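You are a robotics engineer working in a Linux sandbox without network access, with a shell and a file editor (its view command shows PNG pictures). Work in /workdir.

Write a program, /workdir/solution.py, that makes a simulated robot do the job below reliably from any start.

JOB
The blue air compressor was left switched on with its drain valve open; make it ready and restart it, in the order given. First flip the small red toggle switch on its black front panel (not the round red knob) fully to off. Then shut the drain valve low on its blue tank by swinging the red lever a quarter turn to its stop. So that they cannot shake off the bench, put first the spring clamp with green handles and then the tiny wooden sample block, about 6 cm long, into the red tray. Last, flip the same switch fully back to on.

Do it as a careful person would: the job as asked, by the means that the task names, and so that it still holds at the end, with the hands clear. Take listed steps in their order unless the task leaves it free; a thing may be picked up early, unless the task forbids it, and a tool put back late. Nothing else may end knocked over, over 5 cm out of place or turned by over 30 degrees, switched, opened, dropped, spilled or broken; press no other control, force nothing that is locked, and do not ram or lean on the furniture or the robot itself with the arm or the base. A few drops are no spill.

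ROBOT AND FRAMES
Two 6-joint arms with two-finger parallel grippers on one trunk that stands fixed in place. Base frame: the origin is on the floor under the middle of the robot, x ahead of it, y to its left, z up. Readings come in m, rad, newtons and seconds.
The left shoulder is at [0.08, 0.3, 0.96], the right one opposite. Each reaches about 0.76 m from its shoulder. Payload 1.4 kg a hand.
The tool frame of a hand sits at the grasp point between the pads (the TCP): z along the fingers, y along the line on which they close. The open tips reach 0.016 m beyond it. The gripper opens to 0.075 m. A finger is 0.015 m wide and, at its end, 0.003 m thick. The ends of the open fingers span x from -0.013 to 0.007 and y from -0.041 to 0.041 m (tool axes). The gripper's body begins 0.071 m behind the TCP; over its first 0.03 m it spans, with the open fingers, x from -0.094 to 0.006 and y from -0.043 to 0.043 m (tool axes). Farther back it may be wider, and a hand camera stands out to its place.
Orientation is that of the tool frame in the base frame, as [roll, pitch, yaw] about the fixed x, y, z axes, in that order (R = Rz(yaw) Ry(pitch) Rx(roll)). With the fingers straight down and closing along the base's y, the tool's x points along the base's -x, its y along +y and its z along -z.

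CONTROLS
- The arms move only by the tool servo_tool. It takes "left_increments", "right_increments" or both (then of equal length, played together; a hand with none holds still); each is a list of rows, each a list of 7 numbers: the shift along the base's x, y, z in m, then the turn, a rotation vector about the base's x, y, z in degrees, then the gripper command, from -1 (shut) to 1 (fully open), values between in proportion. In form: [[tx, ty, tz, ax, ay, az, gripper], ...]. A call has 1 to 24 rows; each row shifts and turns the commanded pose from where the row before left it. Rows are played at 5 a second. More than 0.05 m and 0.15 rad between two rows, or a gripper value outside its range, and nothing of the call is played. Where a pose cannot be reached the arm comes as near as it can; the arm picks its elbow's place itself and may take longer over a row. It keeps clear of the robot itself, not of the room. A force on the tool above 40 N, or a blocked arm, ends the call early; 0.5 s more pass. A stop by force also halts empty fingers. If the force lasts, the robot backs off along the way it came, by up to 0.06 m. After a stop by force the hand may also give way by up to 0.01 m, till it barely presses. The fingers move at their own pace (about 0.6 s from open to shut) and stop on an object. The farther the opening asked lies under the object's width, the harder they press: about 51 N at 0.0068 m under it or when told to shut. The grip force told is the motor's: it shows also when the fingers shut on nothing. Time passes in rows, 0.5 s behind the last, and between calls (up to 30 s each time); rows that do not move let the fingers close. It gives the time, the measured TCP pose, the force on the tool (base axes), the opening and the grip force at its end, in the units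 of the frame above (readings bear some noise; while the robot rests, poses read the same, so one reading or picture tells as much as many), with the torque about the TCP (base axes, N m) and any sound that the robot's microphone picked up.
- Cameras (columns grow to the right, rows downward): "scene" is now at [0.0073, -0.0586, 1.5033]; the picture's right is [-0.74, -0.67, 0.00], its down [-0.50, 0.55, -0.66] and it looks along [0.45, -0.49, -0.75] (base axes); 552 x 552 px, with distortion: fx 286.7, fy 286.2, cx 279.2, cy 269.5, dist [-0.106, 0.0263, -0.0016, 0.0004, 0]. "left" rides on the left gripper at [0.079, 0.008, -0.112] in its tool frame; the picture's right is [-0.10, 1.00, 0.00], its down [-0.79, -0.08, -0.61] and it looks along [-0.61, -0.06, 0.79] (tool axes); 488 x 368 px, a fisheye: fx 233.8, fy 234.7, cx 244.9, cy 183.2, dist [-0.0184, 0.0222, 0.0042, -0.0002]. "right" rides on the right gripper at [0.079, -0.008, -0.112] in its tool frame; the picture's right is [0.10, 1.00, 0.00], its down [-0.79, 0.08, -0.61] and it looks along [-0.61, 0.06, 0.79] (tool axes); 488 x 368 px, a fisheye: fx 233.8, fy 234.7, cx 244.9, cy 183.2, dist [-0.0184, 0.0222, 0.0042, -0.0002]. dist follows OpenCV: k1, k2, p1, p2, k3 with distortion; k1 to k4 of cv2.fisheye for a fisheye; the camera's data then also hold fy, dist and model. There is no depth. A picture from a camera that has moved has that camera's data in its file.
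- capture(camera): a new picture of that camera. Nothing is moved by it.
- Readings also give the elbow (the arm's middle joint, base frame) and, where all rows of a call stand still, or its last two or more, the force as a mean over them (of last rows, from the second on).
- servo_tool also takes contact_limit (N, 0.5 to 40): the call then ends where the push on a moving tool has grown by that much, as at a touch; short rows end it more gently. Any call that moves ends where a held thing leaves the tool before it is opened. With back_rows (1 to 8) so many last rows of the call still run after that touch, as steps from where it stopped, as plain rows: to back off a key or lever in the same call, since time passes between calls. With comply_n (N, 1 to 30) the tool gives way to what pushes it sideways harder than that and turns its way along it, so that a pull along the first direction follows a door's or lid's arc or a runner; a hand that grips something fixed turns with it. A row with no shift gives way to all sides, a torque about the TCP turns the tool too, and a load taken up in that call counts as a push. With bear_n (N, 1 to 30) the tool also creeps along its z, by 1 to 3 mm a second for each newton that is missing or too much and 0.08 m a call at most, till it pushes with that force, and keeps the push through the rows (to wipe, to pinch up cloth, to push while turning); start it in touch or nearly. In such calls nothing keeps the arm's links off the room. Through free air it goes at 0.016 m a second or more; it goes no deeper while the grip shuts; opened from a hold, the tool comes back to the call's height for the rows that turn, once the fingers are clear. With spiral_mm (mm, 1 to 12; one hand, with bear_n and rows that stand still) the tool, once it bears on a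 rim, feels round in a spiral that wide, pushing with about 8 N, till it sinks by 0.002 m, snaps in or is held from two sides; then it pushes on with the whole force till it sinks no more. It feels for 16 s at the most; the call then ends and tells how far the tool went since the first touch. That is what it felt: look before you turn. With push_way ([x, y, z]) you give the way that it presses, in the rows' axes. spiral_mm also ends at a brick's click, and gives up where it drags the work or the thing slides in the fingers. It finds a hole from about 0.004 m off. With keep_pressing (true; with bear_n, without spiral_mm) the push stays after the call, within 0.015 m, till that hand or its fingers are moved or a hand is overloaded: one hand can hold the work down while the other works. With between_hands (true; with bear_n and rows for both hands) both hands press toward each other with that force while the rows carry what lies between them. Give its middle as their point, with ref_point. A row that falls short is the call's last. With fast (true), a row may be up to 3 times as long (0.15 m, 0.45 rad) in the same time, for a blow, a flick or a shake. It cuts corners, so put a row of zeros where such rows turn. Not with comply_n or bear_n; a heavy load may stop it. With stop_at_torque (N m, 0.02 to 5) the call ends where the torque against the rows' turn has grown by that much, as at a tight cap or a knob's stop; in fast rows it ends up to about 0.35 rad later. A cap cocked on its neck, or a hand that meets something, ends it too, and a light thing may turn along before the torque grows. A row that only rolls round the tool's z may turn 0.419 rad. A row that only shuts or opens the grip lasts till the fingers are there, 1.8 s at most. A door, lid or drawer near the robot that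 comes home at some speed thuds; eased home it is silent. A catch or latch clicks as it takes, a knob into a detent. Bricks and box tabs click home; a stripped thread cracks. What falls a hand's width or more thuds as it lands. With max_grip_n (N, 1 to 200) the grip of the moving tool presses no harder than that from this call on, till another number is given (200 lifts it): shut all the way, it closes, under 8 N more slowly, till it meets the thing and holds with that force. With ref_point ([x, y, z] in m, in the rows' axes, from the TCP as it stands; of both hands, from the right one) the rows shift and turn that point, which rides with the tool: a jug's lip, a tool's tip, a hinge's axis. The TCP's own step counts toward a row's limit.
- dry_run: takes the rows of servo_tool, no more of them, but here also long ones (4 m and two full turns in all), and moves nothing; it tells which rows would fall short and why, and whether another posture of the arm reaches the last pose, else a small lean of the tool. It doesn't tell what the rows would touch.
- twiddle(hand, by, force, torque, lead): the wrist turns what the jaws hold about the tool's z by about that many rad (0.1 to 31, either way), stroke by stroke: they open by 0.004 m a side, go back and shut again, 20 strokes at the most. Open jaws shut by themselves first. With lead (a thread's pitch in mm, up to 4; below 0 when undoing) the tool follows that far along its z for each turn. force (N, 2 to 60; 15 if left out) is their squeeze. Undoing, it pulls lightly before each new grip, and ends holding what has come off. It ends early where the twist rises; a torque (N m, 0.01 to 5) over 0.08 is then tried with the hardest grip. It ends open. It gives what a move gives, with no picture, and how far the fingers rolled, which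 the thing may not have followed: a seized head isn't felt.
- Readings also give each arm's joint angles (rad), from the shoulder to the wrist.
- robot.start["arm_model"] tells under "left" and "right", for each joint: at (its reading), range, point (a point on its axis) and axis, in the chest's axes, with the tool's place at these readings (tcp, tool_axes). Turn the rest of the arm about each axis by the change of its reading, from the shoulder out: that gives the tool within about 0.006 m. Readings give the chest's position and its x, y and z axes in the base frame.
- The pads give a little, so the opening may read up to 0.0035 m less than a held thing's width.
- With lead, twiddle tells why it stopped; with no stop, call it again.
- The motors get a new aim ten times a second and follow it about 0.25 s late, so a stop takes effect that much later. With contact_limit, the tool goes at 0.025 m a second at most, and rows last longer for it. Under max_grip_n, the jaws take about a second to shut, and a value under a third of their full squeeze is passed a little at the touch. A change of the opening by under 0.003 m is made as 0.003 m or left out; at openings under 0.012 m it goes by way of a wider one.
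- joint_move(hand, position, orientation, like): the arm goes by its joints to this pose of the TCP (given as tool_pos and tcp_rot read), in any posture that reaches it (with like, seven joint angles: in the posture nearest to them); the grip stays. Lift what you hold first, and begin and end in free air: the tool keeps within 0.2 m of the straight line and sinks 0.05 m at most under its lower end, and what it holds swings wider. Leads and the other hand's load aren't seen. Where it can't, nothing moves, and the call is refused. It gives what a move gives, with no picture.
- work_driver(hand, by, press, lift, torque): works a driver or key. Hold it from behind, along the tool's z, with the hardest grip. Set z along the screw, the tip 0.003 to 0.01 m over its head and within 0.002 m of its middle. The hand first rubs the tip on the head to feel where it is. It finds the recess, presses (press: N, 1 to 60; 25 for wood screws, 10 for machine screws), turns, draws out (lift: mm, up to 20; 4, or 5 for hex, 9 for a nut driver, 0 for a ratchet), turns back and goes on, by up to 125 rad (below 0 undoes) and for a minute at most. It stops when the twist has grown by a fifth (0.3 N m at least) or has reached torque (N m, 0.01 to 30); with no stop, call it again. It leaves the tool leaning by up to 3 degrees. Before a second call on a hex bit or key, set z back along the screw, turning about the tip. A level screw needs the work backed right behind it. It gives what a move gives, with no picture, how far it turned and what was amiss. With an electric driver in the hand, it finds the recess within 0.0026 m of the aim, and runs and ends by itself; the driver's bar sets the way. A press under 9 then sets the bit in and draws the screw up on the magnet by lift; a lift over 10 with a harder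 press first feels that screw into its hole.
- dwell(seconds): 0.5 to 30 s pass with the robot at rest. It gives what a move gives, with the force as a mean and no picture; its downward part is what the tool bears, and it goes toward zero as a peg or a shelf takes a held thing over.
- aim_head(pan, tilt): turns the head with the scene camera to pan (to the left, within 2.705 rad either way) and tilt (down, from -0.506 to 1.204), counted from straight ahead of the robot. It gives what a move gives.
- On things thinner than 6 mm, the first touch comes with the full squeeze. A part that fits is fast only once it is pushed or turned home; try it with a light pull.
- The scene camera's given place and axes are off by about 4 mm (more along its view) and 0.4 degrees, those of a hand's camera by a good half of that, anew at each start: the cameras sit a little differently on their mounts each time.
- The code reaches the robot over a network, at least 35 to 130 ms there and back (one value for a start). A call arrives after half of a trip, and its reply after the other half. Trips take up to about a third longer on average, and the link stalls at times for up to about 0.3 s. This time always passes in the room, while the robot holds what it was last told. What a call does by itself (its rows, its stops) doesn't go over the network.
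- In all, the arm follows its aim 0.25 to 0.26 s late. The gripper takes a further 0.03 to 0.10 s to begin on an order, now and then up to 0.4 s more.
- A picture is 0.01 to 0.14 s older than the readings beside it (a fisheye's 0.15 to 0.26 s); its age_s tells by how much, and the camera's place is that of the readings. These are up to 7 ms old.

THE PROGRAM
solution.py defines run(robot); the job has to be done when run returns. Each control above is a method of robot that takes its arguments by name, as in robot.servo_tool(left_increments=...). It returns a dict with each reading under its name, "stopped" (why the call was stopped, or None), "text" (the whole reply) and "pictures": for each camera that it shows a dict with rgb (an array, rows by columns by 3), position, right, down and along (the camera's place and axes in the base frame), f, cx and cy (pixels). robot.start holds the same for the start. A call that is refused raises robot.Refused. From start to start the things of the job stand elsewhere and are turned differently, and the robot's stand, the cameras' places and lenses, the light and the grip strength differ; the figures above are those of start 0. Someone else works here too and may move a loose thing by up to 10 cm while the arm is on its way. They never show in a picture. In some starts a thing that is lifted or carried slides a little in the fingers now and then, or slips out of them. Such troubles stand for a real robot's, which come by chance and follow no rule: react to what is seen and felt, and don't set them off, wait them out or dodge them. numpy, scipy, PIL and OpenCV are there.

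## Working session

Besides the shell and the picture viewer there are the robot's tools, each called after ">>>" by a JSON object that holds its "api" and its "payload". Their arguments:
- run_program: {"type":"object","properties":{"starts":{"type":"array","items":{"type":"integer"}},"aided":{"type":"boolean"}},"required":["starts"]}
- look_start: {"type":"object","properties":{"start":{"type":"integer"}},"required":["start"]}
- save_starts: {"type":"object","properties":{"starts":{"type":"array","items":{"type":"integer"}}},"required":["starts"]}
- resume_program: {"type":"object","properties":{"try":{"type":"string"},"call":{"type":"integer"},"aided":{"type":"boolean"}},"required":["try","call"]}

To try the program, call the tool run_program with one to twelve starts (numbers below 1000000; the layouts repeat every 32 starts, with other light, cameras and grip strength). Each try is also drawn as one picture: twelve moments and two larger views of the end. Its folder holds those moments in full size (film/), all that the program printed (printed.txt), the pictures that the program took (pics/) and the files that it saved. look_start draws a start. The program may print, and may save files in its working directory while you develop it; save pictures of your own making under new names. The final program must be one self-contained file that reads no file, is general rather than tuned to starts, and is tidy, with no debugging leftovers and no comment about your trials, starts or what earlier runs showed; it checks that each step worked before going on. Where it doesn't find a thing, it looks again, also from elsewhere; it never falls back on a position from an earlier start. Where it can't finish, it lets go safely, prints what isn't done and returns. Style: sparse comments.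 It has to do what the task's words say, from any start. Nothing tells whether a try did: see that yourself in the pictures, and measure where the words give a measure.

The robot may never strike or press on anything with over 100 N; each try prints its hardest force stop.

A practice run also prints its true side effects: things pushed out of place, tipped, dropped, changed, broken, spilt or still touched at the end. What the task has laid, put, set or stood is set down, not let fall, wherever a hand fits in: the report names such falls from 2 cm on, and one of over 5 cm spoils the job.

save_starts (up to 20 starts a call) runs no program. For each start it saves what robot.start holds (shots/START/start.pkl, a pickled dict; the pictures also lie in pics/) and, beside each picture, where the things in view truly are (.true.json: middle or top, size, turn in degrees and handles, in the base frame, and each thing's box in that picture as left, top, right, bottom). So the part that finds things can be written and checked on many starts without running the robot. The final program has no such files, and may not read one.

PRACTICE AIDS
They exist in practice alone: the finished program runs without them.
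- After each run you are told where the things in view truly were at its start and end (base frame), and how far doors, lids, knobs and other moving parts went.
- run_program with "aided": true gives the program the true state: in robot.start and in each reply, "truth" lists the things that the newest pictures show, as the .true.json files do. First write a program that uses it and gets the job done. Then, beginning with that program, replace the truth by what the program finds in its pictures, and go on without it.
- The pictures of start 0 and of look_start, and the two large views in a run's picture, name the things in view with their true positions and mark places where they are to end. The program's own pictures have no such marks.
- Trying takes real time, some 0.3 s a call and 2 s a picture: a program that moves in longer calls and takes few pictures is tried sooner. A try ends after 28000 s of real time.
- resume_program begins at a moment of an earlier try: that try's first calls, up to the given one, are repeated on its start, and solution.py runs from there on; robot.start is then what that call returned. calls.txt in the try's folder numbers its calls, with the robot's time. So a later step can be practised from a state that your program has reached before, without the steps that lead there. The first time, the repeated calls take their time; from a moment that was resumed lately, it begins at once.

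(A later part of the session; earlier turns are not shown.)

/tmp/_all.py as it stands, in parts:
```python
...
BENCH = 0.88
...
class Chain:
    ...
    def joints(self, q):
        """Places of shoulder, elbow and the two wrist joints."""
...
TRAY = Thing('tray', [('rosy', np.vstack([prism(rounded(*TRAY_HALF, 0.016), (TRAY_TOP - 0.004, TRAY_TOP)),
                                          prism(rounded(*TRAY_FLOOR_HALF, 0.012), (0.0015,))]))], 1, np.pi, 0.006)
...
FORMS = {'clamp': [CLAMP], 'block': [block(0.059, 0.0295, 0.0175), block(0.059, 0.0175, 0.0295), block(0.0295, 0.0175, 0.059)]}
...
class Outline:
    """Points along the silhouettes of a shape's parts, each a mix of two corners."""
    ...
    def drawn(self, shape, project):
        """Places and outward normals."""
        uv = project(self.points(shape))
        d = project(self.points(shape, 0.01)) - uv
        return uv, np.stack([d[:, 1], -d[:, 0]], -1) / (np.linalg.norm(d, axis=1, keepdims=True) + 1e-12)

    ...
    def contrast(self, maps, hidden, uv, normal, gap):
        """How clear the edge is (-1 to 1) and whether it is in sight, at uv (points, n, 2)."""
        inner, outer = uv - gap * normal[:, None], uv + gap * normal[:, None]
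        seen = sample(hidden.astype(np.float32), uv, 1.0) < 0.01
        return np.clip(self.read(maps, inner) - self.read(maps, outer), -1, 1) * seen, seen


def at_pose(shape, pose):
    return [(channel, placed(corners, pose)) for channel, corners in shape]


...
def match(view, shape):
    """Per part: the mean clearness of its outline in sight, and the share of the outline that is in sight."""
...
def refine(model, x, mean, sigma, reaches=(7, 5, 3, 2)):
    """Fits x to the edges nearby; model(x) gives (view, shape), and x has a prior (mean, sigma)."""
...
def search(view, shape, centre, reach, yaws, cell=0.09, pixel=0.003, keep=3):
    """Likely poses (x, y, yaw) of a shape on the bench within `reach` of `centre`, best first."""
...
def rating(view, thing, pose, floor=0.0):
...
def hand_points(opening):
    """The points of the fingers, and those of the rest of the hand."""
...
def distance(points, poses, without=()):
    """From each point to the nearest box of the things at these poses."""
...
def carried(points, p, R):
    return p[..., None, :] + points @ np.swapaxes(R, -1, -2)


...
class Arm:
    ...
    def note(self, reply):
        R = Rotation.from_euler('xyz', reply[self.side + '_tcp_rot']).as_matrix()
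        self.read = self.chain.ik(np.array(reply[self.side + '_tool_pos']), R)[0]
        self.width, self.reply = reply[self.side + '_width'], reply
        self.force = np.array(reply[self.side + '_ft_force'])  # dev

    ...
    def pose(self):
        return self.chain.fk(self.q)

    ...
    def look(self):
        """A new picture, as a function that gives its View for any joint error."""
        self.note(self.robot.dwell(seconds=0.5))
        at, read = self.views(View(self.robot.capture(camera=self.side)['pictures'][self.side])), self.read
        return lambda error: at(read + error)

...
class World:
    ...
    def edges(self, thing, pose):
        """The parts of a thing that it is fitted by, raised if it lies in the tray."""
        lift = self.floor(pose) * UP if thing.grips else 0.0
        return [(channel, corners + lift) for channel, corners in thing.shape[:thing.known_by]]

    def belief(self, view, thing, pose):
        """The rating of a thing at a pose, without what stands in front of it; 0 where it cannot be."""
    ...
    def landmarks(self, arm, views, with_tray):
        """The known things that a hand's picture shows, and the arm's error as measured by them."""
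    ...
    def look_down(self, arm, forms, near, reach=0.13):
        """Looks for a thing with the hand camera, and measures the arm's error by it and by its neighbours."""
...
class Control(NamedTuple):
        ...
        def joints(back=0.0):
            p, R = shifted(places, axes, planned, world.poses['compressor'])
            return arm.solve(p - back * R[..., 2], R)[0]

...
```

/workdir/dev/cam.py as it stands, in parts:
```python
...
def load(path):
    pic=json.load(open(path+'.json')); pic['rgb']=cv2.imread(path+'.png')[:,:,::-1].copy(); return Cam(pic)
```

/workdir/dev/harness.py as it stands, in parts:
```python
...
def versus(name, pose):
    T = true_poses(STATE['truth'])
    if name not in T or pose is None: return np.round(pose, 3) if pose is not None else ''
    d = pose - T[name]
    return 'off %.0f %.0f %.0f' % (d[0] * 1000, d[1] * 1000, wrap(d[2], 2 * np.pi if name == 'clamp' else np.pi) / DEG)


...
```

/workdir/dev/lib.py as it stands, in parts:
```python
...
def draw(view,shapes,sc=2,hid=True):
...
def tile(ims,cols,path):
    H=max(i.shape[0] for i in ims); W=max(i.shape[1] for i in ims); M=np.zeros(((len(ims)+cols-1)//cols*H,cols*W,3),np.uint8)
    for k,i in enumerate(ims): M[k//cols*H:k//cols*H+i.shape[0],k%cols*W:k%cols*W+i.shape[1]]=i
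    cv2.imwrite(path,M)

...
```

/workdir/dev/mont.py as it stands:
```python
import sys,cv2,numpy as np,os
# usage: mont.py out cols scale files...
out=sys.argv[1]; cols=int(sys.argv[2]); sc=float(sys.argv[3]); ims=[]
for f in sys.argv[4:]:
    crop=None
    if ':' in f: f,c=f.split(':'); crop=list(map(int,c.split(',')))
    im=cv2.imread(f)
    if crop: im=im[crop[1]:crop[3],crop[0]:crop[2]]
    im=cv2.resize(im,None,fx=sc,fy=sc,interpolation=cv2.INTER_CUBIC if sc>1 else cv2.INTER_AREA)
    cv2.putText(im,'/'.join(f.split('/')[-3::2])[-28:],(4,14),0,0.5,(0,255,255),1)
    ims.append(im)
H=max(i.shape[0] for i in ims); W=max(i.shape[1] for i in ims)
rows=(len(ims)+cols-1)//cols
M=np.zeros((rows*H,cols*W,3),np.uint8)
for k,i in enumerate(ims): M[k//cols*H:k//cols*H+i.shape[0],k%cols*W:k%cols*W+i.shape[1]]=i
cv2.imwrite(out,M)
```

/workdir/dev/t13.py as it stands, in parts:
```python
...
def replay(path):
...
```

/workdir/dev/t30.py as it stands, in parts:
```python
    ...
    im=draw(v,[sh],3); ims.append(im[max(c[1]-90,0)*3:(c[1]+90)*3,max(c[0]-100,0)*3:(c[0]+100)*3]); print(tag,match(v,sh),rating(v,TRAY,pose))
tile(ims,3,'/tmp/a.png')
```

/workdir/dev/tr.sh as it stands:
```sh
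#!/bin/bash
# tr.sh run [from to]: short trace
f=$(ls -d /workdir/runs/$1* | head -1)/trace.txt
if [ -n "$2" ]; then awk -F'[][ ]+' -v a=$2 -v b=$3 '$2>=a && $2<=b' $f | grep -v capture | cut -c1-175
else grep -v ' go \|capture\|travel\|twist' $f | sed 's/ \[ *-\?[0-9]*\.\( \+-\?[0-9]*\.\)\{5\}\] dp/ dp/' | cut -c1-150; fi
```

```bash
cd /workdir && dev/tr.sh 014_start30 71 104; dev/tr.sh 014_start25 28 145 | grep -v ' go \|twist\|travel' | cut -c1-160; ls runs/014_start30/ | head -50 | tr '\n' ' '
```

```text
[ 71 103.2] panel left [ -7. -10.  22. -35. -17. -23.] dp [-2. -2.  6.] angles [-26.5  57.6] true -24.0 59.4 [0.8 1.  0.9 0.9 0.9 0.  0.6] [1. 1.]
[ 71 103.2] stroke valve left from 58: cost 4.04 ypr [ -20.   12. -100.] sw 0 lead 52 turn 11 open 0.071 gaps [ 2. 17. 24.]
[ 71 103.2]  travel left 2 cost 1.06 margin 0.001
[ 72 105.3]   go l 0 [-1.  -1.2 -1.8] 0.3 deg moved [ -74.  -53.   46.   74. -246.  -38.] lag [ -3. -16.  -0.  21.  -5.  -2.]
[ 74 106.4] panel left [ -5.  -7.  16. -34. -19. -21.] dp [-0.  0.  7.] angles [-24.8  58.7] true -24.0 59.4 [0.7 1.  0.8 0.9 1.  0.  0.6] [1. 1.]
[ 75 107.7]   go l 0 [-1.8 -0.1 -2.4] 0.7 deg moved [   1.  105. -195.  105.    6.   -1.] lag [ -1.  23. -24.  15.   2.  -2.]
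[ 76 108.7]   go l 1 [ 0.9 -0.2  0.3] 0.2 deg moved [  1.   9. -15.  -7.  -1.  -1.] lag [ -2.  18. -17.  -2.  -6.  -1.]
[ 78 109.8] panel left [ -7.  -9.  15. -29. -22. -23.] dp [-0. -1.  7.] angles [-27.5  57.3] true -24.0 59.4 [0.9 1.  0.9 0.7 0.9 0.  0.5] [1. 1.]
[ 79 111.0]   go l 0 [ 0.   0.2 -2.7] 0.4 deg moved [  2.   3.  11. -14.  -1.   3.] lag [ 6. 15. -4.  8. 12.  5.]
[ 80 112.0]   go l 1 [-0.4  0.2 -2.8] 0.3 deg moved [ 2. -1. -4. 12. 10.  1.] lag [  6. -17. -20.  14.   9.   5.]
[ 81 113.0]   go l 2 [1.5 1.3 2.2] 0.2 deg moved [  2.  -2. -10.   6.  -3.   1.] lag [  3. -17. -12.   7.  -3.   5.]
[ 82 114.0]   go l 3 [ 0.3 -1.   2.3] 0.3 deg moved [-4. -1.  3. -4. -2.  4.] lag [ -1. -17.   5.  -0.  -1.   1.]
[ 83 115.0]   go l 4 [-1.7 -1.2  0.1] 0.3 deg moved [ 0. -4. 13. -4.  6. -3.] lag [  0. -12.  -2.   0.   3.  -3.]
[ 84 116.6]   go l 0 [-1.7  1.7 -1.7] 0.8 deg moved [   8.  149. -267.  122.   16.   -1.] lag [ -1.  27. -33.  16. -22.  -3.]
[ 85 117.6]   go l 1 [-2.4 -0.7 -1.6] 1.0 deg moved [-3.  2. -6.  6. -0. -0.] lag [ -4.  33. -45.  14. -41.  -3.]
[ 86 118.4]    ! servo_tool {'stopped in row 2 (left hand)': 'the force on the tool passed its limit at 40 N (the readings are from after the stop); the commanded pose is now 
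[ 86 118.4] STOPPED stopped in row 2 (left hand): the force on the tool passed its limit at 40 N (the readings are from after the stop); the commanded pose is now the measured
[ 87 119.6]   go l 0 [ 1.9  0.1 -2.6] 0.9 deg moved [  -1. -151.  276. -116.  -14.   -0.] lag [  3. -21.  14. -15.  15.   1.]
[ 87 119.6] stroke valve left from 57: cost 4.04 ypr [ -20.   12. -100.] sw 0 lead 52 turn 11 open 0.071 gaps [ 2. 17. 24.]
[ 88 121.0]  travel left 2 cost 1.63 margin 0.000
[ 89 122.2]   go l 0 [0.5 0.6 0.5] 0.3 deg moved [  -7. -107.  187. -101.  -25.    0.] lag [ -6. -19.  10.  -8. -10.  -2.]
[ 91 123.2] panel left [ -4.  -8.  12. -26. -20. -26.] dp [0. 0. 7.] angles [-24.2  58.2] true -24.0 59.4 [0.7 1.  0.9 0.9 1.  0.  0.6] [1. 1.]
[ 92 124.5]   go l 0 [ 2.9 -1.2  6.4] 0.6 deg moved [  -6.  119. -227.   97.  -14.    0.] lag [-5. 19. -9.  1. -6.  5.]
[ 93 125.5]   go l 1 [-0.7 -0.2 -3. ] 0.3 deg moved [  0.  -3.  31. -14.   2.   5.] lag [ -4. -19.   3.  -6.  -4.   2.]
[ 94 126.6]   go l 2 [ 1.7 -0.7  8.5] 0.9 deg moved [  0.  -5. -17.   2.  -0.  -1.] lag [ -4. -15.  -9.  -7.  -1.  -4.]
[ 95 127.8]   go l 3 [ 0.5 -0.6 -1.6] 0.4 deg moved [ -1.  11.  12. -13.  -1.  -2.] lag [-2. 14.  6.  6.  2. -3.]
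[ 97 128.8] panel left [ -4. -10.  12. -23. -19. -25.] dp [0. 0. 8.] angles [-27.4  57. ] true -24.0 59.4 [0.9 1.  0.9 0.6 0.9 0.  0.6] [1. 1.]
[ 98 130.1]   go l 0 [ 0.  -0.6 -1.6] 0.2 deg moved [-1.  1. -6.  9. -2. -1.] lag [ -1.  11. -15.   9.   6.  -4.]
[ 99 131.7]   go l 0 [-2.  -0.7  1.6] 1.1 deg moved [   5.  142. -274.  135.   27.   -1.] lag [ -1.  25. -21.   3. -15.  -4.]
[100 132.7]   go l 1 [-2.2 -2.2  1. ] 1.1 deg moved [-2.  4. -2. -4. -1. -0.] lag [ -6.  29. -24.  -2. -36.  -3.]
[101 133.6]   go l 2 [-1.7 -1.7  0.6] 1.0 deg moved [ 0.  2. -2.  0. -2.  1.] lag [ -7.  31. -25.  -4. -55.  -3.]
[101 133.6] BLOCKED
[103 135.6]   go l 0 [ 0.8  0.9 -0.1] 0.8 deg moved [  -1. -164.  295. -127.  -14.   -0.] lag [ -1. -14.   6.  -9.  -4.  -1.]
[103 135.6] stroke valve left from 57: cost 4.04 ypr [ -20.   12. -100.] sw 0 lead 51 turn 11 open 0.071 gaps [ 2. 16. 24.]
[103 135.6]  travel left 2 cost 1.30 margin 0.000
[104 137.3]   go l 0 [ 0.8 -0.5 -1.1] 0.3 deg moved [ -5. -97. 180. -82. -22.  -0.] lag [ -6. -21.  15. -16.  -8.  -3.]
[ 28  53.1] stroke switch left from 23: cost 0.59 ypr [  0.   2. -90.] sw 0 lead 21 turn 17 open 0.037 gaps [ 3. 41. 63.]
[ 32  57.1] panel left [ 32.  41.  -4. -12.  20.   8.] dp [ 12.  14. -22.] angles [19.4 89.5] true 23.9 90.0 [1.  0.9 0.5 1.  0.  0.  0.3] [1. 1.]
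[ 36  60.3] panel left [ 31.  36.  -4. -13.  26.  16.] dp [ 11.  13. -20.] angles [18.9 90. ] true 23.9 90.0 [1.  0.9 0.5 0.7 0.  0.  0.3] [1. 1.]
[ 42  67.0]    ! servo_tool {'stopped in row 2 (left hand)': 'the force on the tool passed its limit at 40 N (the readings are from after the stop); the command
[ 42  67.0] STOPPED stopped in row 2 (left hand): the force on the tool passed its limit at 40 N (the readings are from after the stop); the commanded pose is n
[ 43  68.2] stroke switch left from 19: cost 0.47 ypr [ -0.  -4. -90.] sw 0 lead 23 turn 11 open 0.037 gaps [ 2. 37. 62.]
[ 47  72.5] panel left [35. 42. -8. -7. 36. 11.] dp [ 13.  13. -22.] angles [16.6 91. ] true 23.9 90.0 [1.  0.9 0.7 0.9 0.  0.  0.4] [1. 1.]
[ 54  78.6] panel left [ 35.  37. -14.   2.  46.  12.] dp [ 12.  12. -19.] angles [20.6 89. ] true 23.9 90.0 [1.  1.  0.7 0.9 0.  0.  0.4] [1. 1.]
[ 63  88.1] pinched 0.007 force [-1.   0.3  2.8]
[ 68  92.7]    ! servo_tool {'heard': 'click'} None
[ 69  94.0] pressed [-2. 28. 12. 59. -1. 10.] [ 1.4 -1.4  3.2]
[ 74  98.6] panel left [ 42.  35. -17.  22.  48.  -5.] dp [ 14.  15. -20.] angles [-28.8  88.7] true -24.0 90.0 [0.9 1.  0.8 1.  0.  0.  0.4] [1. 1.]
[ 74  98.6] stroke valve left from 89: cost 3.88 ypr [ -15.   12. -106.] sw 0 lead 76 turn 52 open 0.071 gaps [ 2. 18. 19.]
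[ 77 103.4] panel left [ 41.  33. -34.  54.  54. -24.] dp [ 10.  16. -18.] angles [-26.1  88.2] true -24.0 90.0 [0.8 1.  0.9 1.  1.  0.  0.7] [1. 1.]
[ 80 105.6] panel left [ 40.  27. -36.  69.  47. -23.] dp [ 10.  18. -17.] angles [-25.9  89.7] true -24.0 90.0 [0.7 1.  0.8 1.  0.9 0.  0.5] [1. 1.]
[ 83 109.7] pinched 0.0523 force [-6.8  1.7  1.9]
[ 98 125.0] panel left [ 35.  23. -32.  77.  32. -35.] dp [  9.  16. -18.] angles [-25.6  40.7] true -24.0 42.1 [0.7 1.  0.9 0.9 1.  0.  0.6] [1. 1.]
[ 98 125.0] stroke valve left from 41: cost 2.18 ypr [ -20.   12. -106.] sw 0 lead 29 turn 52 open 0.072 gaps [ 1. 13. 12.]
[101 128.2] panel left [ 32.  18. -33.  85.  27. -40.] dp [  9.  16. -15.] angles [-25.4  40.2] true -24.0 42.1 [0.8 1.  0.9 0.9 1.  0.  0.6] [1. 1.]
[106 132.6] panel left [ 32.  14. -30.  95.  23. -46.] dp [  8.  17. -16.] angles [-25.7  40.6] true -24.0 42.1 [0.9 1.  0.9 0.9 0.9 0.  0.5] [1. 1.]
[111 138.0] BLOCKED
[113 139.9] stroke valve left from 41: cost 2.19 ypr [ -20.   12. -106.] sw 0 lead 29 turn 52 open 0.072 gaps [ 1. 13. 12.]
[116 143.0] panel left [ 32.  16. -27.  85.  16. -44.] dp [  9.  17. -16.] angles [-24.1  40.7] true -24.0 42.1 [0.8 1.  0.9 0.9 1.  0.  0.6] [1. 1.]
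[119 145.2] panel left [ 32.  11. -26.  89.  13. -44.] dp [  9.  19. -15.] angles [-26.2  40.4] true -24.0 42.1 [0.9 1.  0.9 1.  0.9 0.  0.5] [1. 1.]
[125 151.7] BLOCKED
[127 153.8] stroke valve left from 40: cost 2.16 ypr [ -20.   12. -100.] sw 0 lead 35 turn 46 open 0.072 gaps [ 2. 12. 21.]
[130 156.8] panel left [ 28.  12. -22.  86.  11. -44.] dp [  7.  16. -16.] angles [-23.6  41.2] true -24.0 42.1 [0.8 1.  0.8 0.9 1.  0.  0.6] [1. 1.]
[137 163.0] panel left [ 26.  10. -21.  88.  10. -47.] dp [  6.  16. -16.] angles [-28.1  40.3] true -24.0 42.1 [0.9 1.  1.  0.8 0.9 0.  0.5] [1. 1.]
[144 171.9] pinched 0.0183 force [-9.3  2.6  0.1]
calls.txt film film.png fit_010_block.jpg fit_010_clamp.jpg fit_010_timber.jpg fit_010_tray.jpg fit_014_panel.jpg fit_017_panel.jpg fit_032_panel.jpg fit_035_panel.jpg fit_038_panel.jpg fit_053_panel.jpg fit_056_panel.jpg fit_059_panel.jpg fit_071_panel.jpg fit_074_panel.jpg fit_078_panel.jpg fit_091_panel.jpg fit_097_panel.jpg fit_106_panel.jpg fit_113_panel.jpg fit_123_panel.jpg fit_126_panel.jpg fit_135_panel.jpg fit_138_panel.jpg fit_148_panel.jpg fit_151_panel.jpg fit_160_panel.jpg fit_165_panel.jpg fit_179_block.jpg fit_179_clamp.jpg fit_179_tray.jpg fit_183_panel.jpg fit_190_panel.jpg fit_205_panel.jpg fit_210_clamp.jpg fit_210_tray.jpg fit_213_clamp.jpg fit_216_clamp.jpg fit_235_clamp.jpg fit_239_clamp.jpg fit_243_clamp.jpg fit_257_tray.jpg fit_270_clamp.jpg fit_274_block.jpg fit_274_tray.jpg fit_277_block.jpg fit_280_block.jpg fit_289_tray.jpg 
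```

```bash
cd /workdir && dev/tr.sh 014_start25 199 223; dev/tr.sh 014_start25 239 244; dev/tr.sh 014_start25 262 275 | grep -v spot; cd runs/014_start25; python ../../dev/mont.py /tmp/m.png 3 1.3 fit_032_panel.jpg fit_036_panel.jpg fit_203_miss.jpg fit_215_miss.jpg fit_266_tray.jpg fit_311_block.jpg
```

```text
[199 261.6] gripped clamp 0.041 [ 1. -2.  1.] [-5.1 -4.8  0.1]
[200 263.6]   go r 0 [ 0.1 -4.  -5.1] 1.1 deg moved [  -4. -182.    7.    9.    4.    0.] lag [ -3. -19.  -5. -19.  -8.  -3.]
[200 263.6] lifted clamp 0.041
[200 263.6] berth [-0.022  0.     3.142] 3.19
[200 263.6]  travel right 3 cost 0.08 margin 0.023
[201 269.4]   go r 0 [ 1.2 -0.4 -3.5] 0.6 deg moved [ -549.    59.  -187.   456.  -430. -1058.] lag [ -5.  28. -50.  25. -17. -16.]
[203 270.5] look tray NOT SEEN 0.50
[206 273.6] spot tray [0.84 0.84 0.   0.  ] off 7 6 0
[206 273.6] berth [-0.022  0.011  3.142] 3.34
[206 273.6]  travel right 2 cost 0.10 margin 0.012
[207 278.3]   go r 0 [-0.5  0.1 -1.6] 0.5 deg moved [-40.   9. -31.  64. -22. -72.] lag [ -4.  24. -48.  20. -13.  -9.]
[209 279.4] look tray NOT SEEN 0.49
[212 282.0] spot tray [0.79 0.   0.   0.  ] off 7 6 0
[212 282.0] berth [-0.022  0.011  3.142] 2.66
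[212 282.0]  travel right 2 cost 0.20 margin 0.010
[213 286.7]   go r 0 [-1.4 -0.8 -0.8] 0.4 deg moved [  2. -21.  34. -22.  10.  15.] lag [ -5.  -3. -32.  10.  -7.  -7.]
[215 287.8] look tray NOT SEEN 0.49
[218 290.4] spot tray [0.81 0.   0.   0.  ] off 7 6 1
[218 290.4] berth [-0.022  0.011  3.142] 2.69
[218 290.4]  travel right 2 cost 0.24 margin 0.010
[219 295.4]   go r 0 [-1.8  0.2 -0.3] 0.2 deg moved [ 60.  96. -97.  14.   7.  56.] lag [  0.  35. -59.  22.  -6.  -1.]
[219 295.4] BLOCKED
[220 296.1]  travel right 3 cost 0.52 margin 0.000
[221 299.8]   go r 0 [-3.  -1.7 -2.6] 1.1 deg moved [ 534. -135.  212. -483.  431. 1051.] lag [  0.  17. -16. -15.  -0.   4.]
[222 302.4]   go r 0 [ 1.9  1.4 -0.2] 0.6 deg moved [ -2. 188.  -7. -21.   5.  13.] lag [ -4.  12.  -7. -11.  -5.  -4.]
[239 335.6] gripped clamp 0.0413 [-1. -1.  1.] [ 3.4  4.2 -0.3]
[240 337.8]   go r 0 [-0.6 -3.6 -5.8] 1.2 deg moved [  -4. -179.    7.   11.   -4.   -3.] lag [  0. -17. -10. -16.  -6.  -2.]
[240 337.8] lifted clamp 0.0413
[240 337.8] berth [-0.022  0.011  3.142] 3.14
[240 337.8]  travel right 3 cost 0.17 margin 0.012
[241 343.4]   go r 0 [ 1.3 -0.  -3.9] 0.9 deg moved [ -588.     3.   -94.   433.  -428. -1106.] lag [ -5.  37. -64.  37. -21. -17.]
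[241 343.4] BLOCKED
[242 344.2]  travel right 3 cost 0.23 margin 0.008
[243 347.9]   go r 0 [-5.4 -1.5 -6.8] 1.7 deg moved [ 597.    6.   51. -412.  428. 1102.] lag [ -4.  14. -17. -18.  -7.   0.]
[244 350.2]   go r 0 [ 0.2  2.4 -0.2] 0.4 deg moved [ -5. 184. -13. -23.  -5.   7.] lag [ -6.  12. -12. -13.  -7.  -3.]
[262 384.3] gripped clamp 0.041 [ 1.  0. -1.] [-2.3 -2.3 -0.3]
[263 386.3]   go r 0 [ -1.4  -2.5 -10.5] 1.8 deg moved [   1. -169.    5.   13.    6.   -0.] lag [ -2. -23.  -2. -22. -10.  -4.]
[263 386.3] lifted clamp 0.041
[263 386.3] berth [-0.011 -0.011  2.88 ] 3.08
[263 386.3]  travel right 3 cost 0.10 margin 0.020
[264 392.1]   go r 0 [-1.  -0.1  5.9] 1.0 deg moved [-577. -132.  111.  194. -382. -807.] lag [ -4.  -0. -23.   3. -17. -13.]
[266 393.1] look tray right 1.15 marks 0 [ 5. 11.  3.  3.  7. 19.] dp [-2.  2. -7.] change [-4. -2.  1.] off 2 4 1
[266 393.1] berth [-0.022 -0.011  3.142] 3.41
[266 393.1]  travel right 3 cost 0.17 margin 0.012
[267 397.9]   go r 0 [-0.5  2.2  3.8] 0.8 deg moved [ -13.  138. -203.  286.  -85. -341.] lag [ -9.  31. -36.  16. -15. -15.]
[268 398.9]   go r 1 [-0.3 -1.2 -2.2] 0.3 deg moved [ -5.  17. -11.  15.   5.  -5.] lag [ -7.  28. -38.  12.  -7. -10.]
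[269 400.6]   go r 0 [ 3.9 -0.5 -1.2] 0.8 deg moved [ -0. 110.   3. -23.   2.   9.] lag [ -4.  27. -42.  16.  -9.  -6.]
[270 401.8]   go r 0 [ 0.7  1.8 -3.7] 0.1 deg moved [ 6.  2.  5.  5.  1. -1.] lag [ -1.  24. -52.  30. -12. -10.]
[271 402.7]   go r 1 [-1.5  0.5 11.9] 1.0 deg moved [ -1. -24. -17.  27.   1.  -3.] lag [ -7.   5. -45.  18. -16. -10.]
[272 403.7]   go r 2 [ 1.8 -0.9  2.8] 0.8 deg moved [ -5.  11.  16. -24.  -2.  -1.] lag [ -6.  35. -46.  18. -19.  -8.]
[273 404.7]   go r 3 [ 0.6 -0.3 -1.8] 0.2 deg moved [ -0.  17. -13.  13.  -6.   1.] lag [ -4.  28. -42.  17. -15.  -7.]
[274 405.8]   go r 0 [1.  0.3 3.2] 0.4 deg moved [ 2. 52. -3.  2.  2.  0.] lag [ -3.  31. -34.  13.  -6.  -6.]
[274 405.8] down 0.041 [ 0.  0. -2.] [5.1 1.  2.2]
```

View /tmp/m.png

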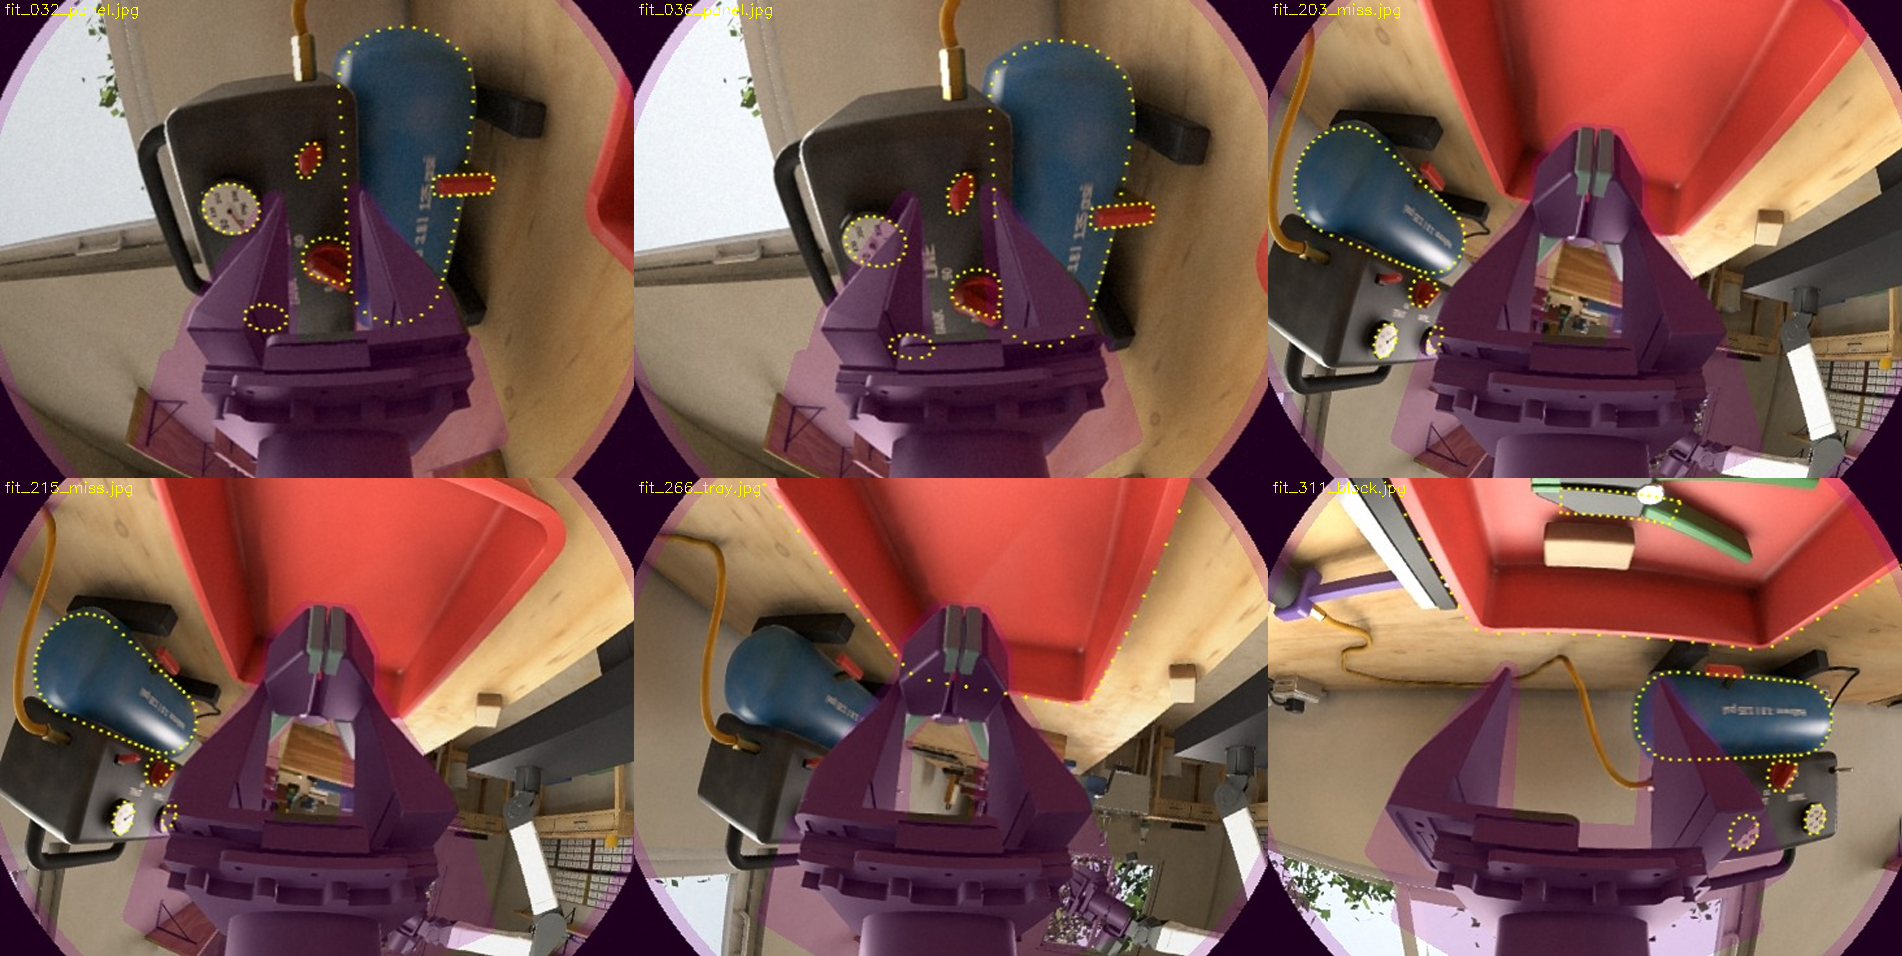

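```bash
cd /workdir/dev && cat > t28.py <<'E'
from t13 import *
ims=[]
for f in sys.argv[1].split(','):
    w,a,s=replay(f'/workdir/runs/{f}.pkl'.replace(':','/look_')); w.edge=-0.42; n=s['name']
    views=a.look(); marks,error=w.landmarks(a,views,n!='tray')
    th=TRAY if n=='tray' else FORMS[n][0]; near=s['near']; edges,guess=w.edges(th,near),np.r_[error,near]
    x=refine(lambda x:(views(x[:6]),at_pose(edges,x[6:])+marks),guess,guess,np.r_[a.DOUBT,0.006,.006,.06],(10,7,5,3,2))
    v=views(x[:6]); sh=at_pose(edges,x[6:]); print(f,x,versus(n,x[6:]), match(v,sh), w.belief(v,th,x[6:]), rating(v,th,x[6:],0.004*(n!='tray')))
    o=Outline(v,sh,6); uv,nn=o.drawn(sh,v.project); c,seen=o.contrast(v.maps,v.hidden,uv[:,None],nn,2.0); print(np.round(c[seen],1))
    ims.append(draw(v,[sh+marks],2))
tile(ims,2,'/tmp/a.png')
E
python t28.py 014_start25:203,014_start25:311,014_start12:140,014_start12:162; cat ../runs/014*/trace.txt | grep ' go . 0 ' | python -c "
import sys,re,numpy as np
M=[]
for l in sys.stdin:
    m=re.search(r'go . 0 \[(.*?)\] ([\d.]+) deg',l); M.append((np.linalg.norm([float(x) for x in m[1].split()]),float(m[2])))
M=np.array(M); print(len(M),np.percentile(M,[50,90,97,99,100],axis=0))"
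```

```text
014_start25:203 [ 0.005  0.019  0.014 -0.006 -0.034  0.029  0.56  -0.089  1.625] off 2 6 3 (array([0.647]), array([0.4])) 0.34643642391477314 0.34643642391477314
[ 1.   1.   1.   1.   1.   1.   1.   1.   1.   1.   1.   1.   1.   1.   1.   1.   1.   1.   1.   1.   1.   1.   1.   1.   1.   1.   1.   1.   1.   0.9  0.6  0.4  0.2
  0.  -0.  -0.   0.   0.1  0.   0.1 -0.   0.  -0.  -0.  -0.  -0.  -0.  -0. ]
014_start25:311 [ 0.001  0.034 -0.039  0.029  0.001  0.001  0.601 -0.132  1.609] off 2 5 2 (array([0.966]), array([1.])) 0.0 0.0
[1. 1. 1. 1. 1. 1. 1. 1. 1. 1. 1. 1. 1. 1. 1. 1. 1. 1. 1. 1. 1. 1. 1. 1. 1. 1. 1. 1. 1.]
014_start12:140 [ 0.001  0.026 -0.029  0.008  0.034 -0.023  0.614  0.395  2.347] off 11 -3 -1 (array([0.978]), array([0.825])) 0.9859712580839792 0.9859712580839792
[1.  1.  1.  1.  1.  1.  1.  1.  1.  1.  1.  1.  1.  1.  1.  1.  1.  1.  1.  1.  1.  1.  1.  1.  1.  1.  1.  1.  1.  1.  1.  1.  1.  1.  1.  1.  1.  1.  1.  1.  0.8 0.6
 0.9 1.  1.  1.  0.9 1.  1.  1.  1.  1.  1.  1.  1.  1.  1.  1.  1.  1.  1.  1.  1.  1.  1.  1.  1.  1.  1.  1.  1.  1.  1.  1.  1.  1.  1.  1.  1.  1.  1.  1.  1.  1.
 1.  1.  1.  1.  1.  0.9 0.5 0.3 1.  1. ]
014_start12:162 [ 0.004  0.025 -0.025  0.005  0.04  -0.024  0.538  0.425  7.312] off 14 -11 -1 (array([0.613]), array([1.])) 0.0 0.0
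[ 1.  -0.5  1.   1.   1.   1.   1.  -0.  -0.1  0.1  0.1  0.2  0.1  0.   0.3  1.   1.   1.   0.4  1.   1.   1.   1.   1. ]
481 [[ 2.90688837  0.5       ]
 [ 6.77421582  1.1       ]
 [10.00379725  1.5       ]
 [17.03008196  2.24      ]
 [22.48243759  3.1       ]]
```

View /tmp/a.png

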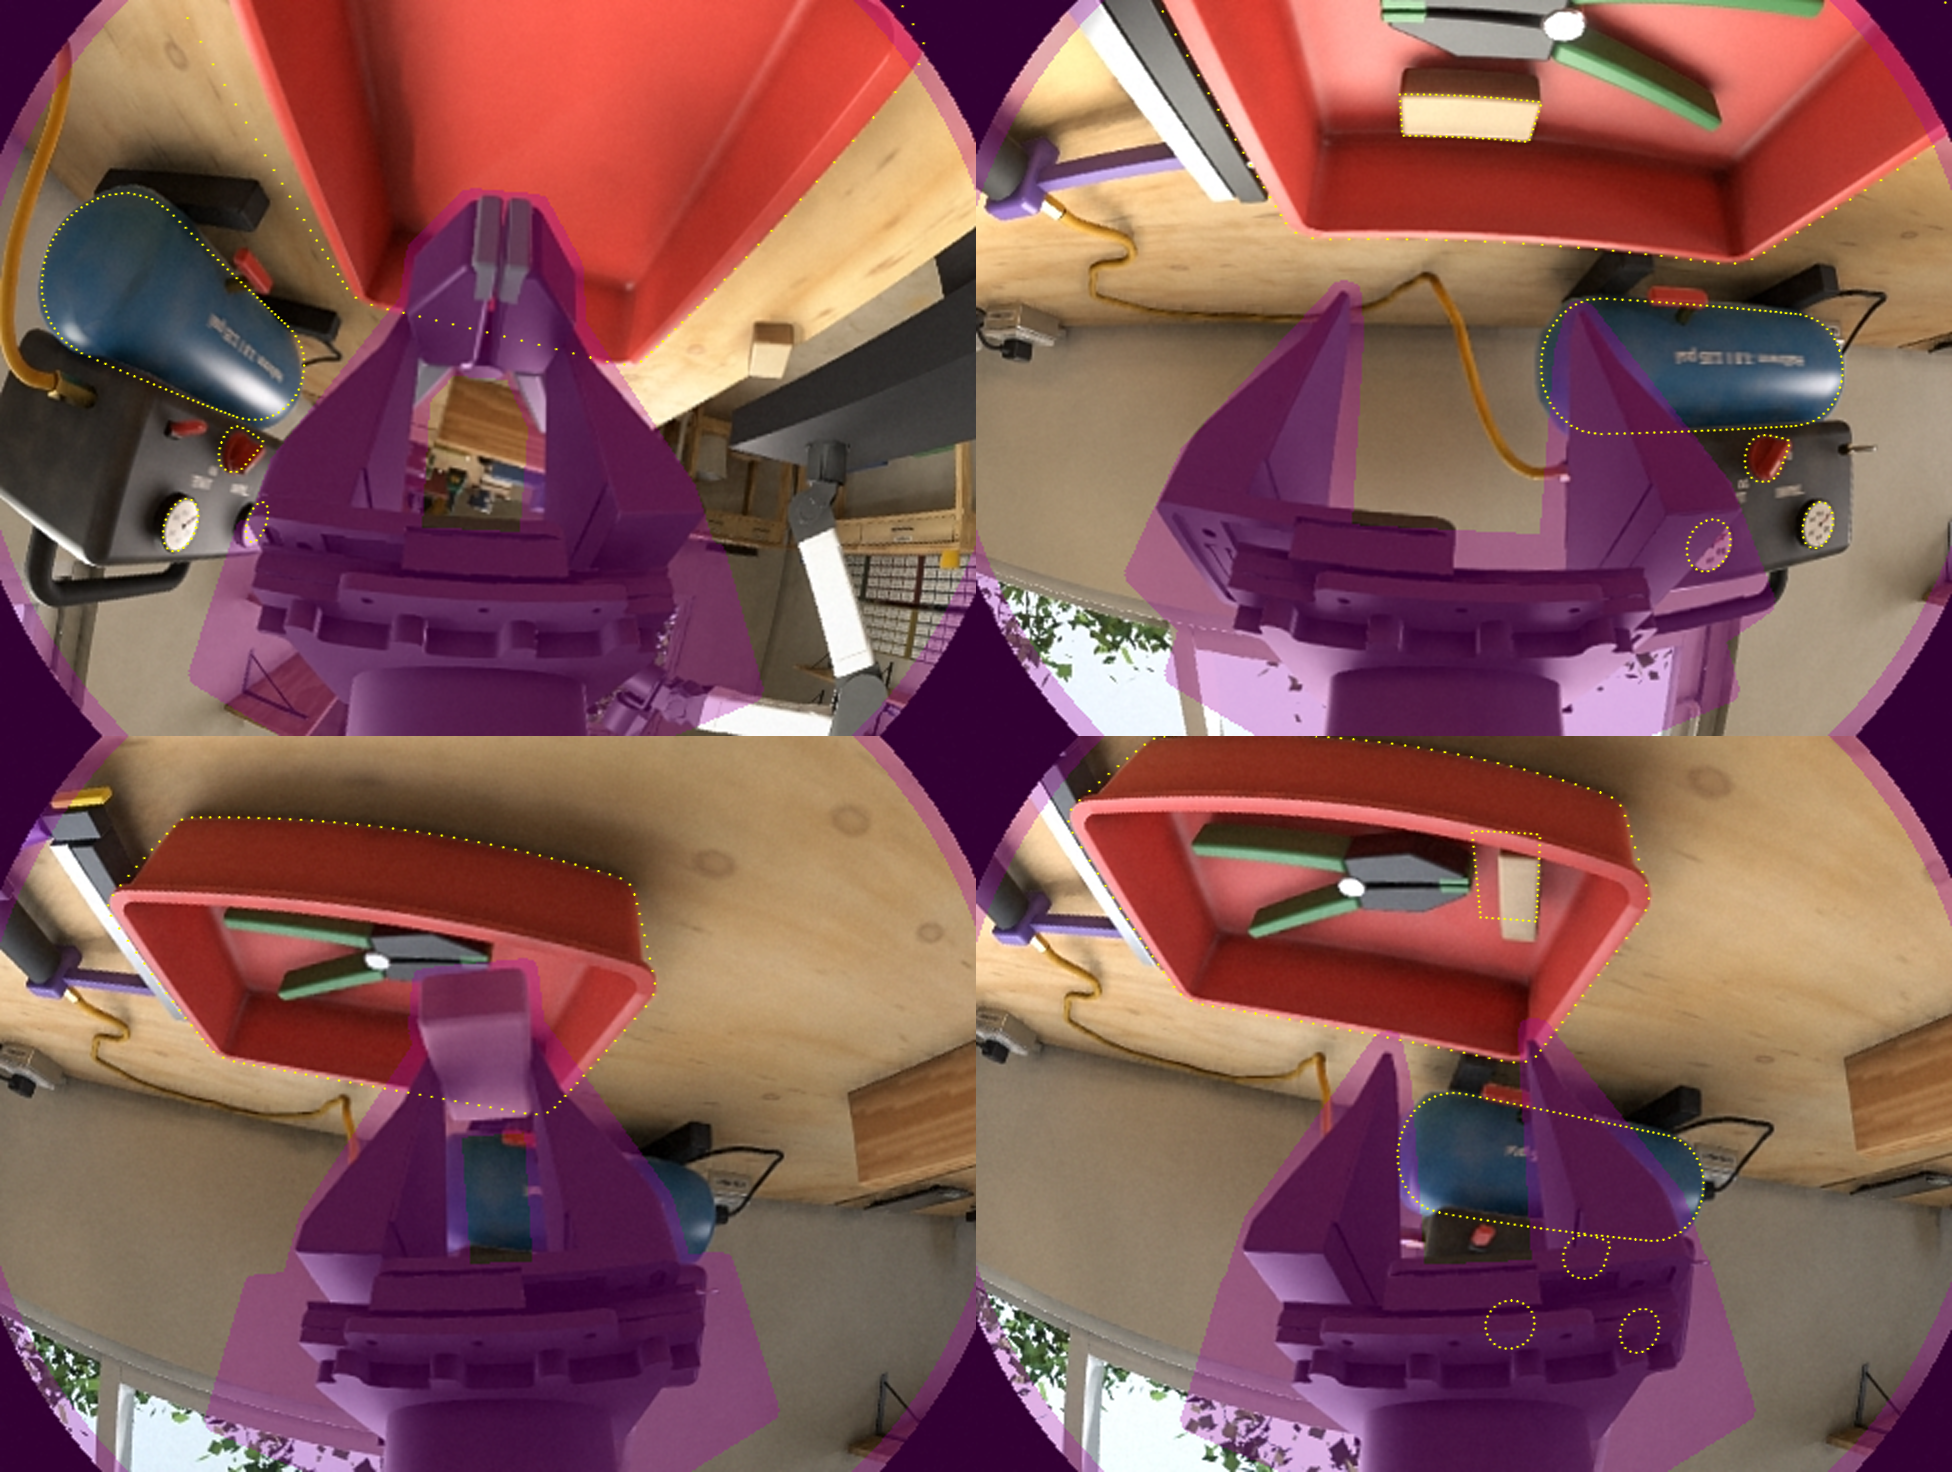

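```bash
cd /workdir/dev && ./tr.sh 014_start12 128 162 | grep -v spot; cat > t32.py <<'E'
from t13 import *
w,a,s=replay('/workdir/runs/014_start12/look_131.pkl'); w.edge=-.42
w.look_down(a,[TRAY],s['near']); print(w.poses, s['true'])
log=pickle.load(open('/workdir/runs/014_start12/log.pkl','rb'))
for n in (134,135,136):
    a.note(log[n-1][2]); p,R=a.pose(); f,r=hand_points(a.width)
    print(n,p,np.round(a.q,2))
    for nm,pts in (('f',f),('r',r),('load',np.vstack(a.load))):
        P=carried(pts,p,R)
        for k in ('tray','clamp'):
            d=distance(P,{k:w.poses[k]}); print('  ',nm,k,'%.0f'%(d.min()*1000),np.round(pts[d.argmin()],3),'z %.3f'%(P[:,2].min()-BENCH))
    print(np.round(a.chain.joints(a.q),3))
E
python t32.py; ls ../runs/014_start12/film
```

```text
[128 204.9]   go l 0 [ 0.5 -0.7  3.2] 0.3 deg moved [  -2. -284.   -8.    6.   -0.   -0.] lag [ 1. -9. -3. -2.  1. -1.]
[128 204.9] lifted block 0.0289
[128 204.9] berth [-0.078  0.031  4.974] 3.25
[128 204.9]  travel left 2 cost 0.02 margin 0.025
[129 206.5]   go l 0 [-0.7 -0.  -1.6] 0.3 deg moved [   3.  372. -464.  237.  -93. -312.] lag [ -1.  12. -13.   6.  -7.  -9.]
[131 207.6] look tray left 1.13 marks 0 [  1.  26. -29.   6.  36. -23.] dp [ 7. -5. -3.] change [ 0.  0. -0.] off 12 -3 -0
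[131 207.6] berth [-0.078  0.032  4.974] 3.25
[131 207.6]  travel left 3 cost 0.17 margin 0.009
[132 210.7]   go l 0 [ 0.8 -1.   2.7] 0.4 deg moved [ 101.  223. -275.   78.   24.   99.] lag [ 2. 15. -9.  4.  3.  3.]
[133 212.3]   go l 0 [-2.3  0.2 -2.7] 0.5 deg moved [  5. 119.  14.  -2.   4.   4.] lag [-0. 16. -8.  5.  1.  3.]
[134 213.3]   go l 0 [-2.3 -0.2 -3.1] 0.7 deg moved [-2.  2. -1.  1. -1.  6.] lag [ -2.  16. -17.   5.  -4.  -3.]
[135 214.3]   go l 1 [ 0.2 -0.5 -1.4] 0.4 deg moved [ -2.   6. -16.   6.  -2.  -5.] lag [ -0.   9. -10.  -1.  -3.  -6.]
[136 215.6]   go l 0 [ 6.4  1.5 21.5] 2.9 deg moved [  2.  27. -19.  -1.   0.  -3.] lag [-0. 40. 23. -7. -3. -4.]
[136 215.6] NOT DOWN [ 6.  1. 17.] [-8.9 -2.7  2.9]
[137 217.3]   go l 0 [-3.5  0.5 -7. ] 0.8 deg moved [   2. -130.   30.  -12.   -2.    2.] lag [-2. -7. -6.  6. -1. -6.]
[137 217.3] berth [-0.078  0.032  4.974] 3.25
[137 217.3]  travel left 3 cost 0.30 margin 0.004
[138 219.9]   go l 0 [ 1.7 -0.5 -5. ] 1.2 deg moved [-103. -222.  240.  -47.  -18. -104.] lag [ -4.   2.  14. -11. -10.  -6.]
[140 221.0] look tray left 1.14 marks 0 [  1.  26. -29.   8.  34. -23.] dp [ 7. -5. -2.] change [-0. -0. -0.] off 11 -3 -1
[140 221.0] berth [-0.07   0.04   4.974] 6.15
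[140 221.0]  travel left 3 cost 0.12 margin 0.013
[141 224.4]   go l 0 [ -1.3   0.2 -11.8] 1.6 deg moved [ 114.  267. -311.   79.   26.  119.] lag [-1.  6.  1. -2.  3.  0.]
[142 225.4]   go l 1 [-1.8  0.9 -6.3] 1.1 deg moved [  3. -10.  -3.   2.   6.   6.] lag [ -4. -18.  -4.  -4.  -1.  -4.]
[143 226.4]   go l 2 [-0.2 -0.8 -0.8] 0.2 deg moved [-4. -9. -2. -3. -2. -7.] lag [ -4. -18.  -6.  -5.  -4.  -3.]
[144 228.2]   go l 0 [ 0.8 -0.5 -6.2] 0.7 deg moved [ -1. 132.  -8.   1.  -3.   0.] lag [-2.  9.  0. -6. -3. -0.]
[145 229.2]   go l 0 [ 1.4  1.2 -0.3] 0.2 deg moved [ 3. -8. -8.  4. -1.  1.] lag [ -3. -25.  14. -12.  -1.   2.]
[146 230.6]   go l 0 [ 4.8  0.7 21.7] 3.1 deg moved [ -3.  12.   9. -13.  -1.   3.] lag [-2. 59. 19. -4.  3.  0.]
[146 230.6] BLOCKED
[147 231.4] NOT DOWN [ 4.  2. 19.] [-9.3 -1.6 -3.5]
[148 232.8]   go l 0 [ 0.  -0.5  0.3] 0.1 deg moved [  -1. -122.   -4.    4.    1.   -1.] lag [ -2. -22.  11.  -9.   2.  -1.]
[148 232.8] berth [-0.077  0.032  4.974] 3.25
[148 232.8]  travel left 3 cost 0.11 margin 0.012
[149 235.0]   go l 0 [-1.2  0.5  3.2] 0.4 deg moved [-111. -296.  359.  -99.  -20. -112.] lag [ -6. -13.  10. -11.  -9. -10.]
[151 236.1] look tray left 1.14 marks 0 [  2.  27. -28.   8.  33. -24.] dp [ 7. -5. -3.] change [-0. -0. -0.] off 11 -4 -1
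[151 236.1] berth [-0.077  0.032  4.974] 10.72
[151 236.1]  travel left 3 cost 0.17 margin 0.009
[152 239.3]   go l 0 [ 0.6 -3.6 -6.4] 0.7 deg moved [  90.  243. -260.   66.   19.   92.] lag [ 5.  7.  3. -6.  2.  4.]
[153 240.3]   go l 1 [-1.5 -0.3 -1.6] 0.3 deg moved [  7. -12.   3.   1.   1.   6.] lag [  6. -19.  -6.  -5.   3.   4.]
[154 242.1]   go l 0 [ 0.2  1.6 -3.9] 0.3 deg moved [  3. 126.  -4.  -7.  -0.   4.] lag [  3.  11. -10.   3.   4.   1.]
[155 243.2]   go l 0 [ 1.9 -0.5  5.6] 0.8 deg moved [ -4. -13. -13.  10.   1.  -4.] lag [ -1. -14.  -1.   1.   4.  -4.]
[156 244.2]   go l 1 [ 1.1 -0.1 -0.4] 0.1 deg moved [ 2. 10.  5. -3.  2.  1.] lag [-0. 11.  2.  2.  2. -5.]
[157 245.5]   go l 0 [ 5.6  1.2 20.8] 2.8 deg moved [ -0.  31. -21.   8.  -4.  -4.] lag [ 0. 42. 27. -5.  4. -2.]
[157 245.5] down 0.0289 [ 5.  1. 16.] [-9.9 -1.7  3.8]
[159 248.3]   go l 0 [-3.4 -0.4 -3.6] 0.7 deg moved [   0. -173.   17.    0.   -1.   -1.] lag [ -2. -13.  -1.   3.   4.  -4.]
[159 248.3]  travel left 2 cost 0.06 margin 0.015
[160 249.6]   go l 0 [-0.4  0.2  4.2] 0.4 deg moved [ -46. -134.  108.  -25.   -7.  -49.] lag [ -5. -15.  17. -14.  -7.  -4.]
[162 250.7] look block left 1.15 marks 6 [  3.  25. -26.   5.  39. -24.] dp [ 7. -5. -3.] change [-2.  5. -1.] off 11 -5 -2
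[162 250.7] stroke switch left from -24: cost 0.59 ypr [ -0.  -2. -90.] sw 0 lead 22 turn 17 open 0.037 gaps [  2.  62. 113.]
[162 250.7]  travel left 3 cost 0.13 margin 0.017
look tray left 1.13 marks 0 [  1.  26. -29.   6.  36. -23.] dp [ 7. -5. -3.] change [ 0.  0. -0.] off 12 -3 -0
spot timber [0. 0. 0. 0.] 
{'compressor': array([0.594, 0.681, 0.764]), 'tray': array([0.615, 0.395, 2.349]), 'clamp': array([0.627, 0.394, 2.62 ])} {'compressor': array([0.583, 0.682, 0.785]), 'tray': array([0.603, 0.398, 2.356]), 'block': array([ 0.501,  0.376, -2.094]), 'timber': array([0.269, 0.693, 0.611]), 'clamp': array([0.598, 0.391, 2.601])}
134 [0.534 0.422 0.926] [ 0.21  0.69  0.88  1.24 -0.3  -0.78]
   f tray 14 [-0.022  0.02  -0.005] z 0.028
   f clamp 18 [ 0.007 -0.017  0.016] z 0.028
   r tray 46 [ 0.006  0.045 -0.071] z 0.101
   r clamp 96 [ 0.006 -0.045 -0.071] z 0.101
   load tray 16 [ 0.024  0.015 -0.007] z 0.025
   load clamp 19 [-0.023 -0.015  0.033] z 0.025
[[0.08  0.304 0.96 ]
 [0.243 0.339 1.164]
 [0.489 0.392 1.165]
 [0.513 0.397 1.095]]
135 [0.537 0.422 0.928] [ 0.21  0.69  0.87  1.24 -0.31 -0.78]
   f tray 16 [-0.022  0.02  -0.005] z 0.030
   f clamp 17 [ 0.007 -0.017  0.016] z 0.030
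   r tray 47 [ 0.006  0.045 -0.071] z 0.102
   r clamp 97 [ 0.006 -0.022 -0.071] z 0.102
   load tray 17 [ 0.024  0.015 -0.007] z 0.026
   load clamp 17 [-0.023 -0.015  0.033] z 0.026
[[0.08  0.304 0.96 ]
 [0.244 0.339 1.163]
 [0.491 0.392 1.167]
 [0.515 0.397 1.097]]
136 [0.54  0.424 0.921] [ 0.21  0.72  0.85  1.24 -0.3  -0.79]
   f tray 16 [-0.036  0.024 -0.018] z 0.023
   f clamp 11 [ 0.007 -0.017  0.016] z 0.023
   r tray 41 [ 0.006  0.045 -0.071] z 0.096
   r clamp 89 [ 0.006 -0.022 -0.071] z 0.096
   load tray 19 [-0.03   0.015  0.017] z 0.020
   load clamp 13 [-0.023 -0.015  0.033] z 0.020
[[0.08  0.304 0.96 ]
 [0.25  0.341 1.159]
 [0.496 0.393 1.16 ]
 [0.52  0.398 1.09 ]]
00_0s.png
01_17s.png
02_45s.png
03_65s.png
04_81s.png
05_98s.png
06_125s.png
07_154s.png
08_180s.png
09_212s.png
10_259s.png
11_289s.png
```

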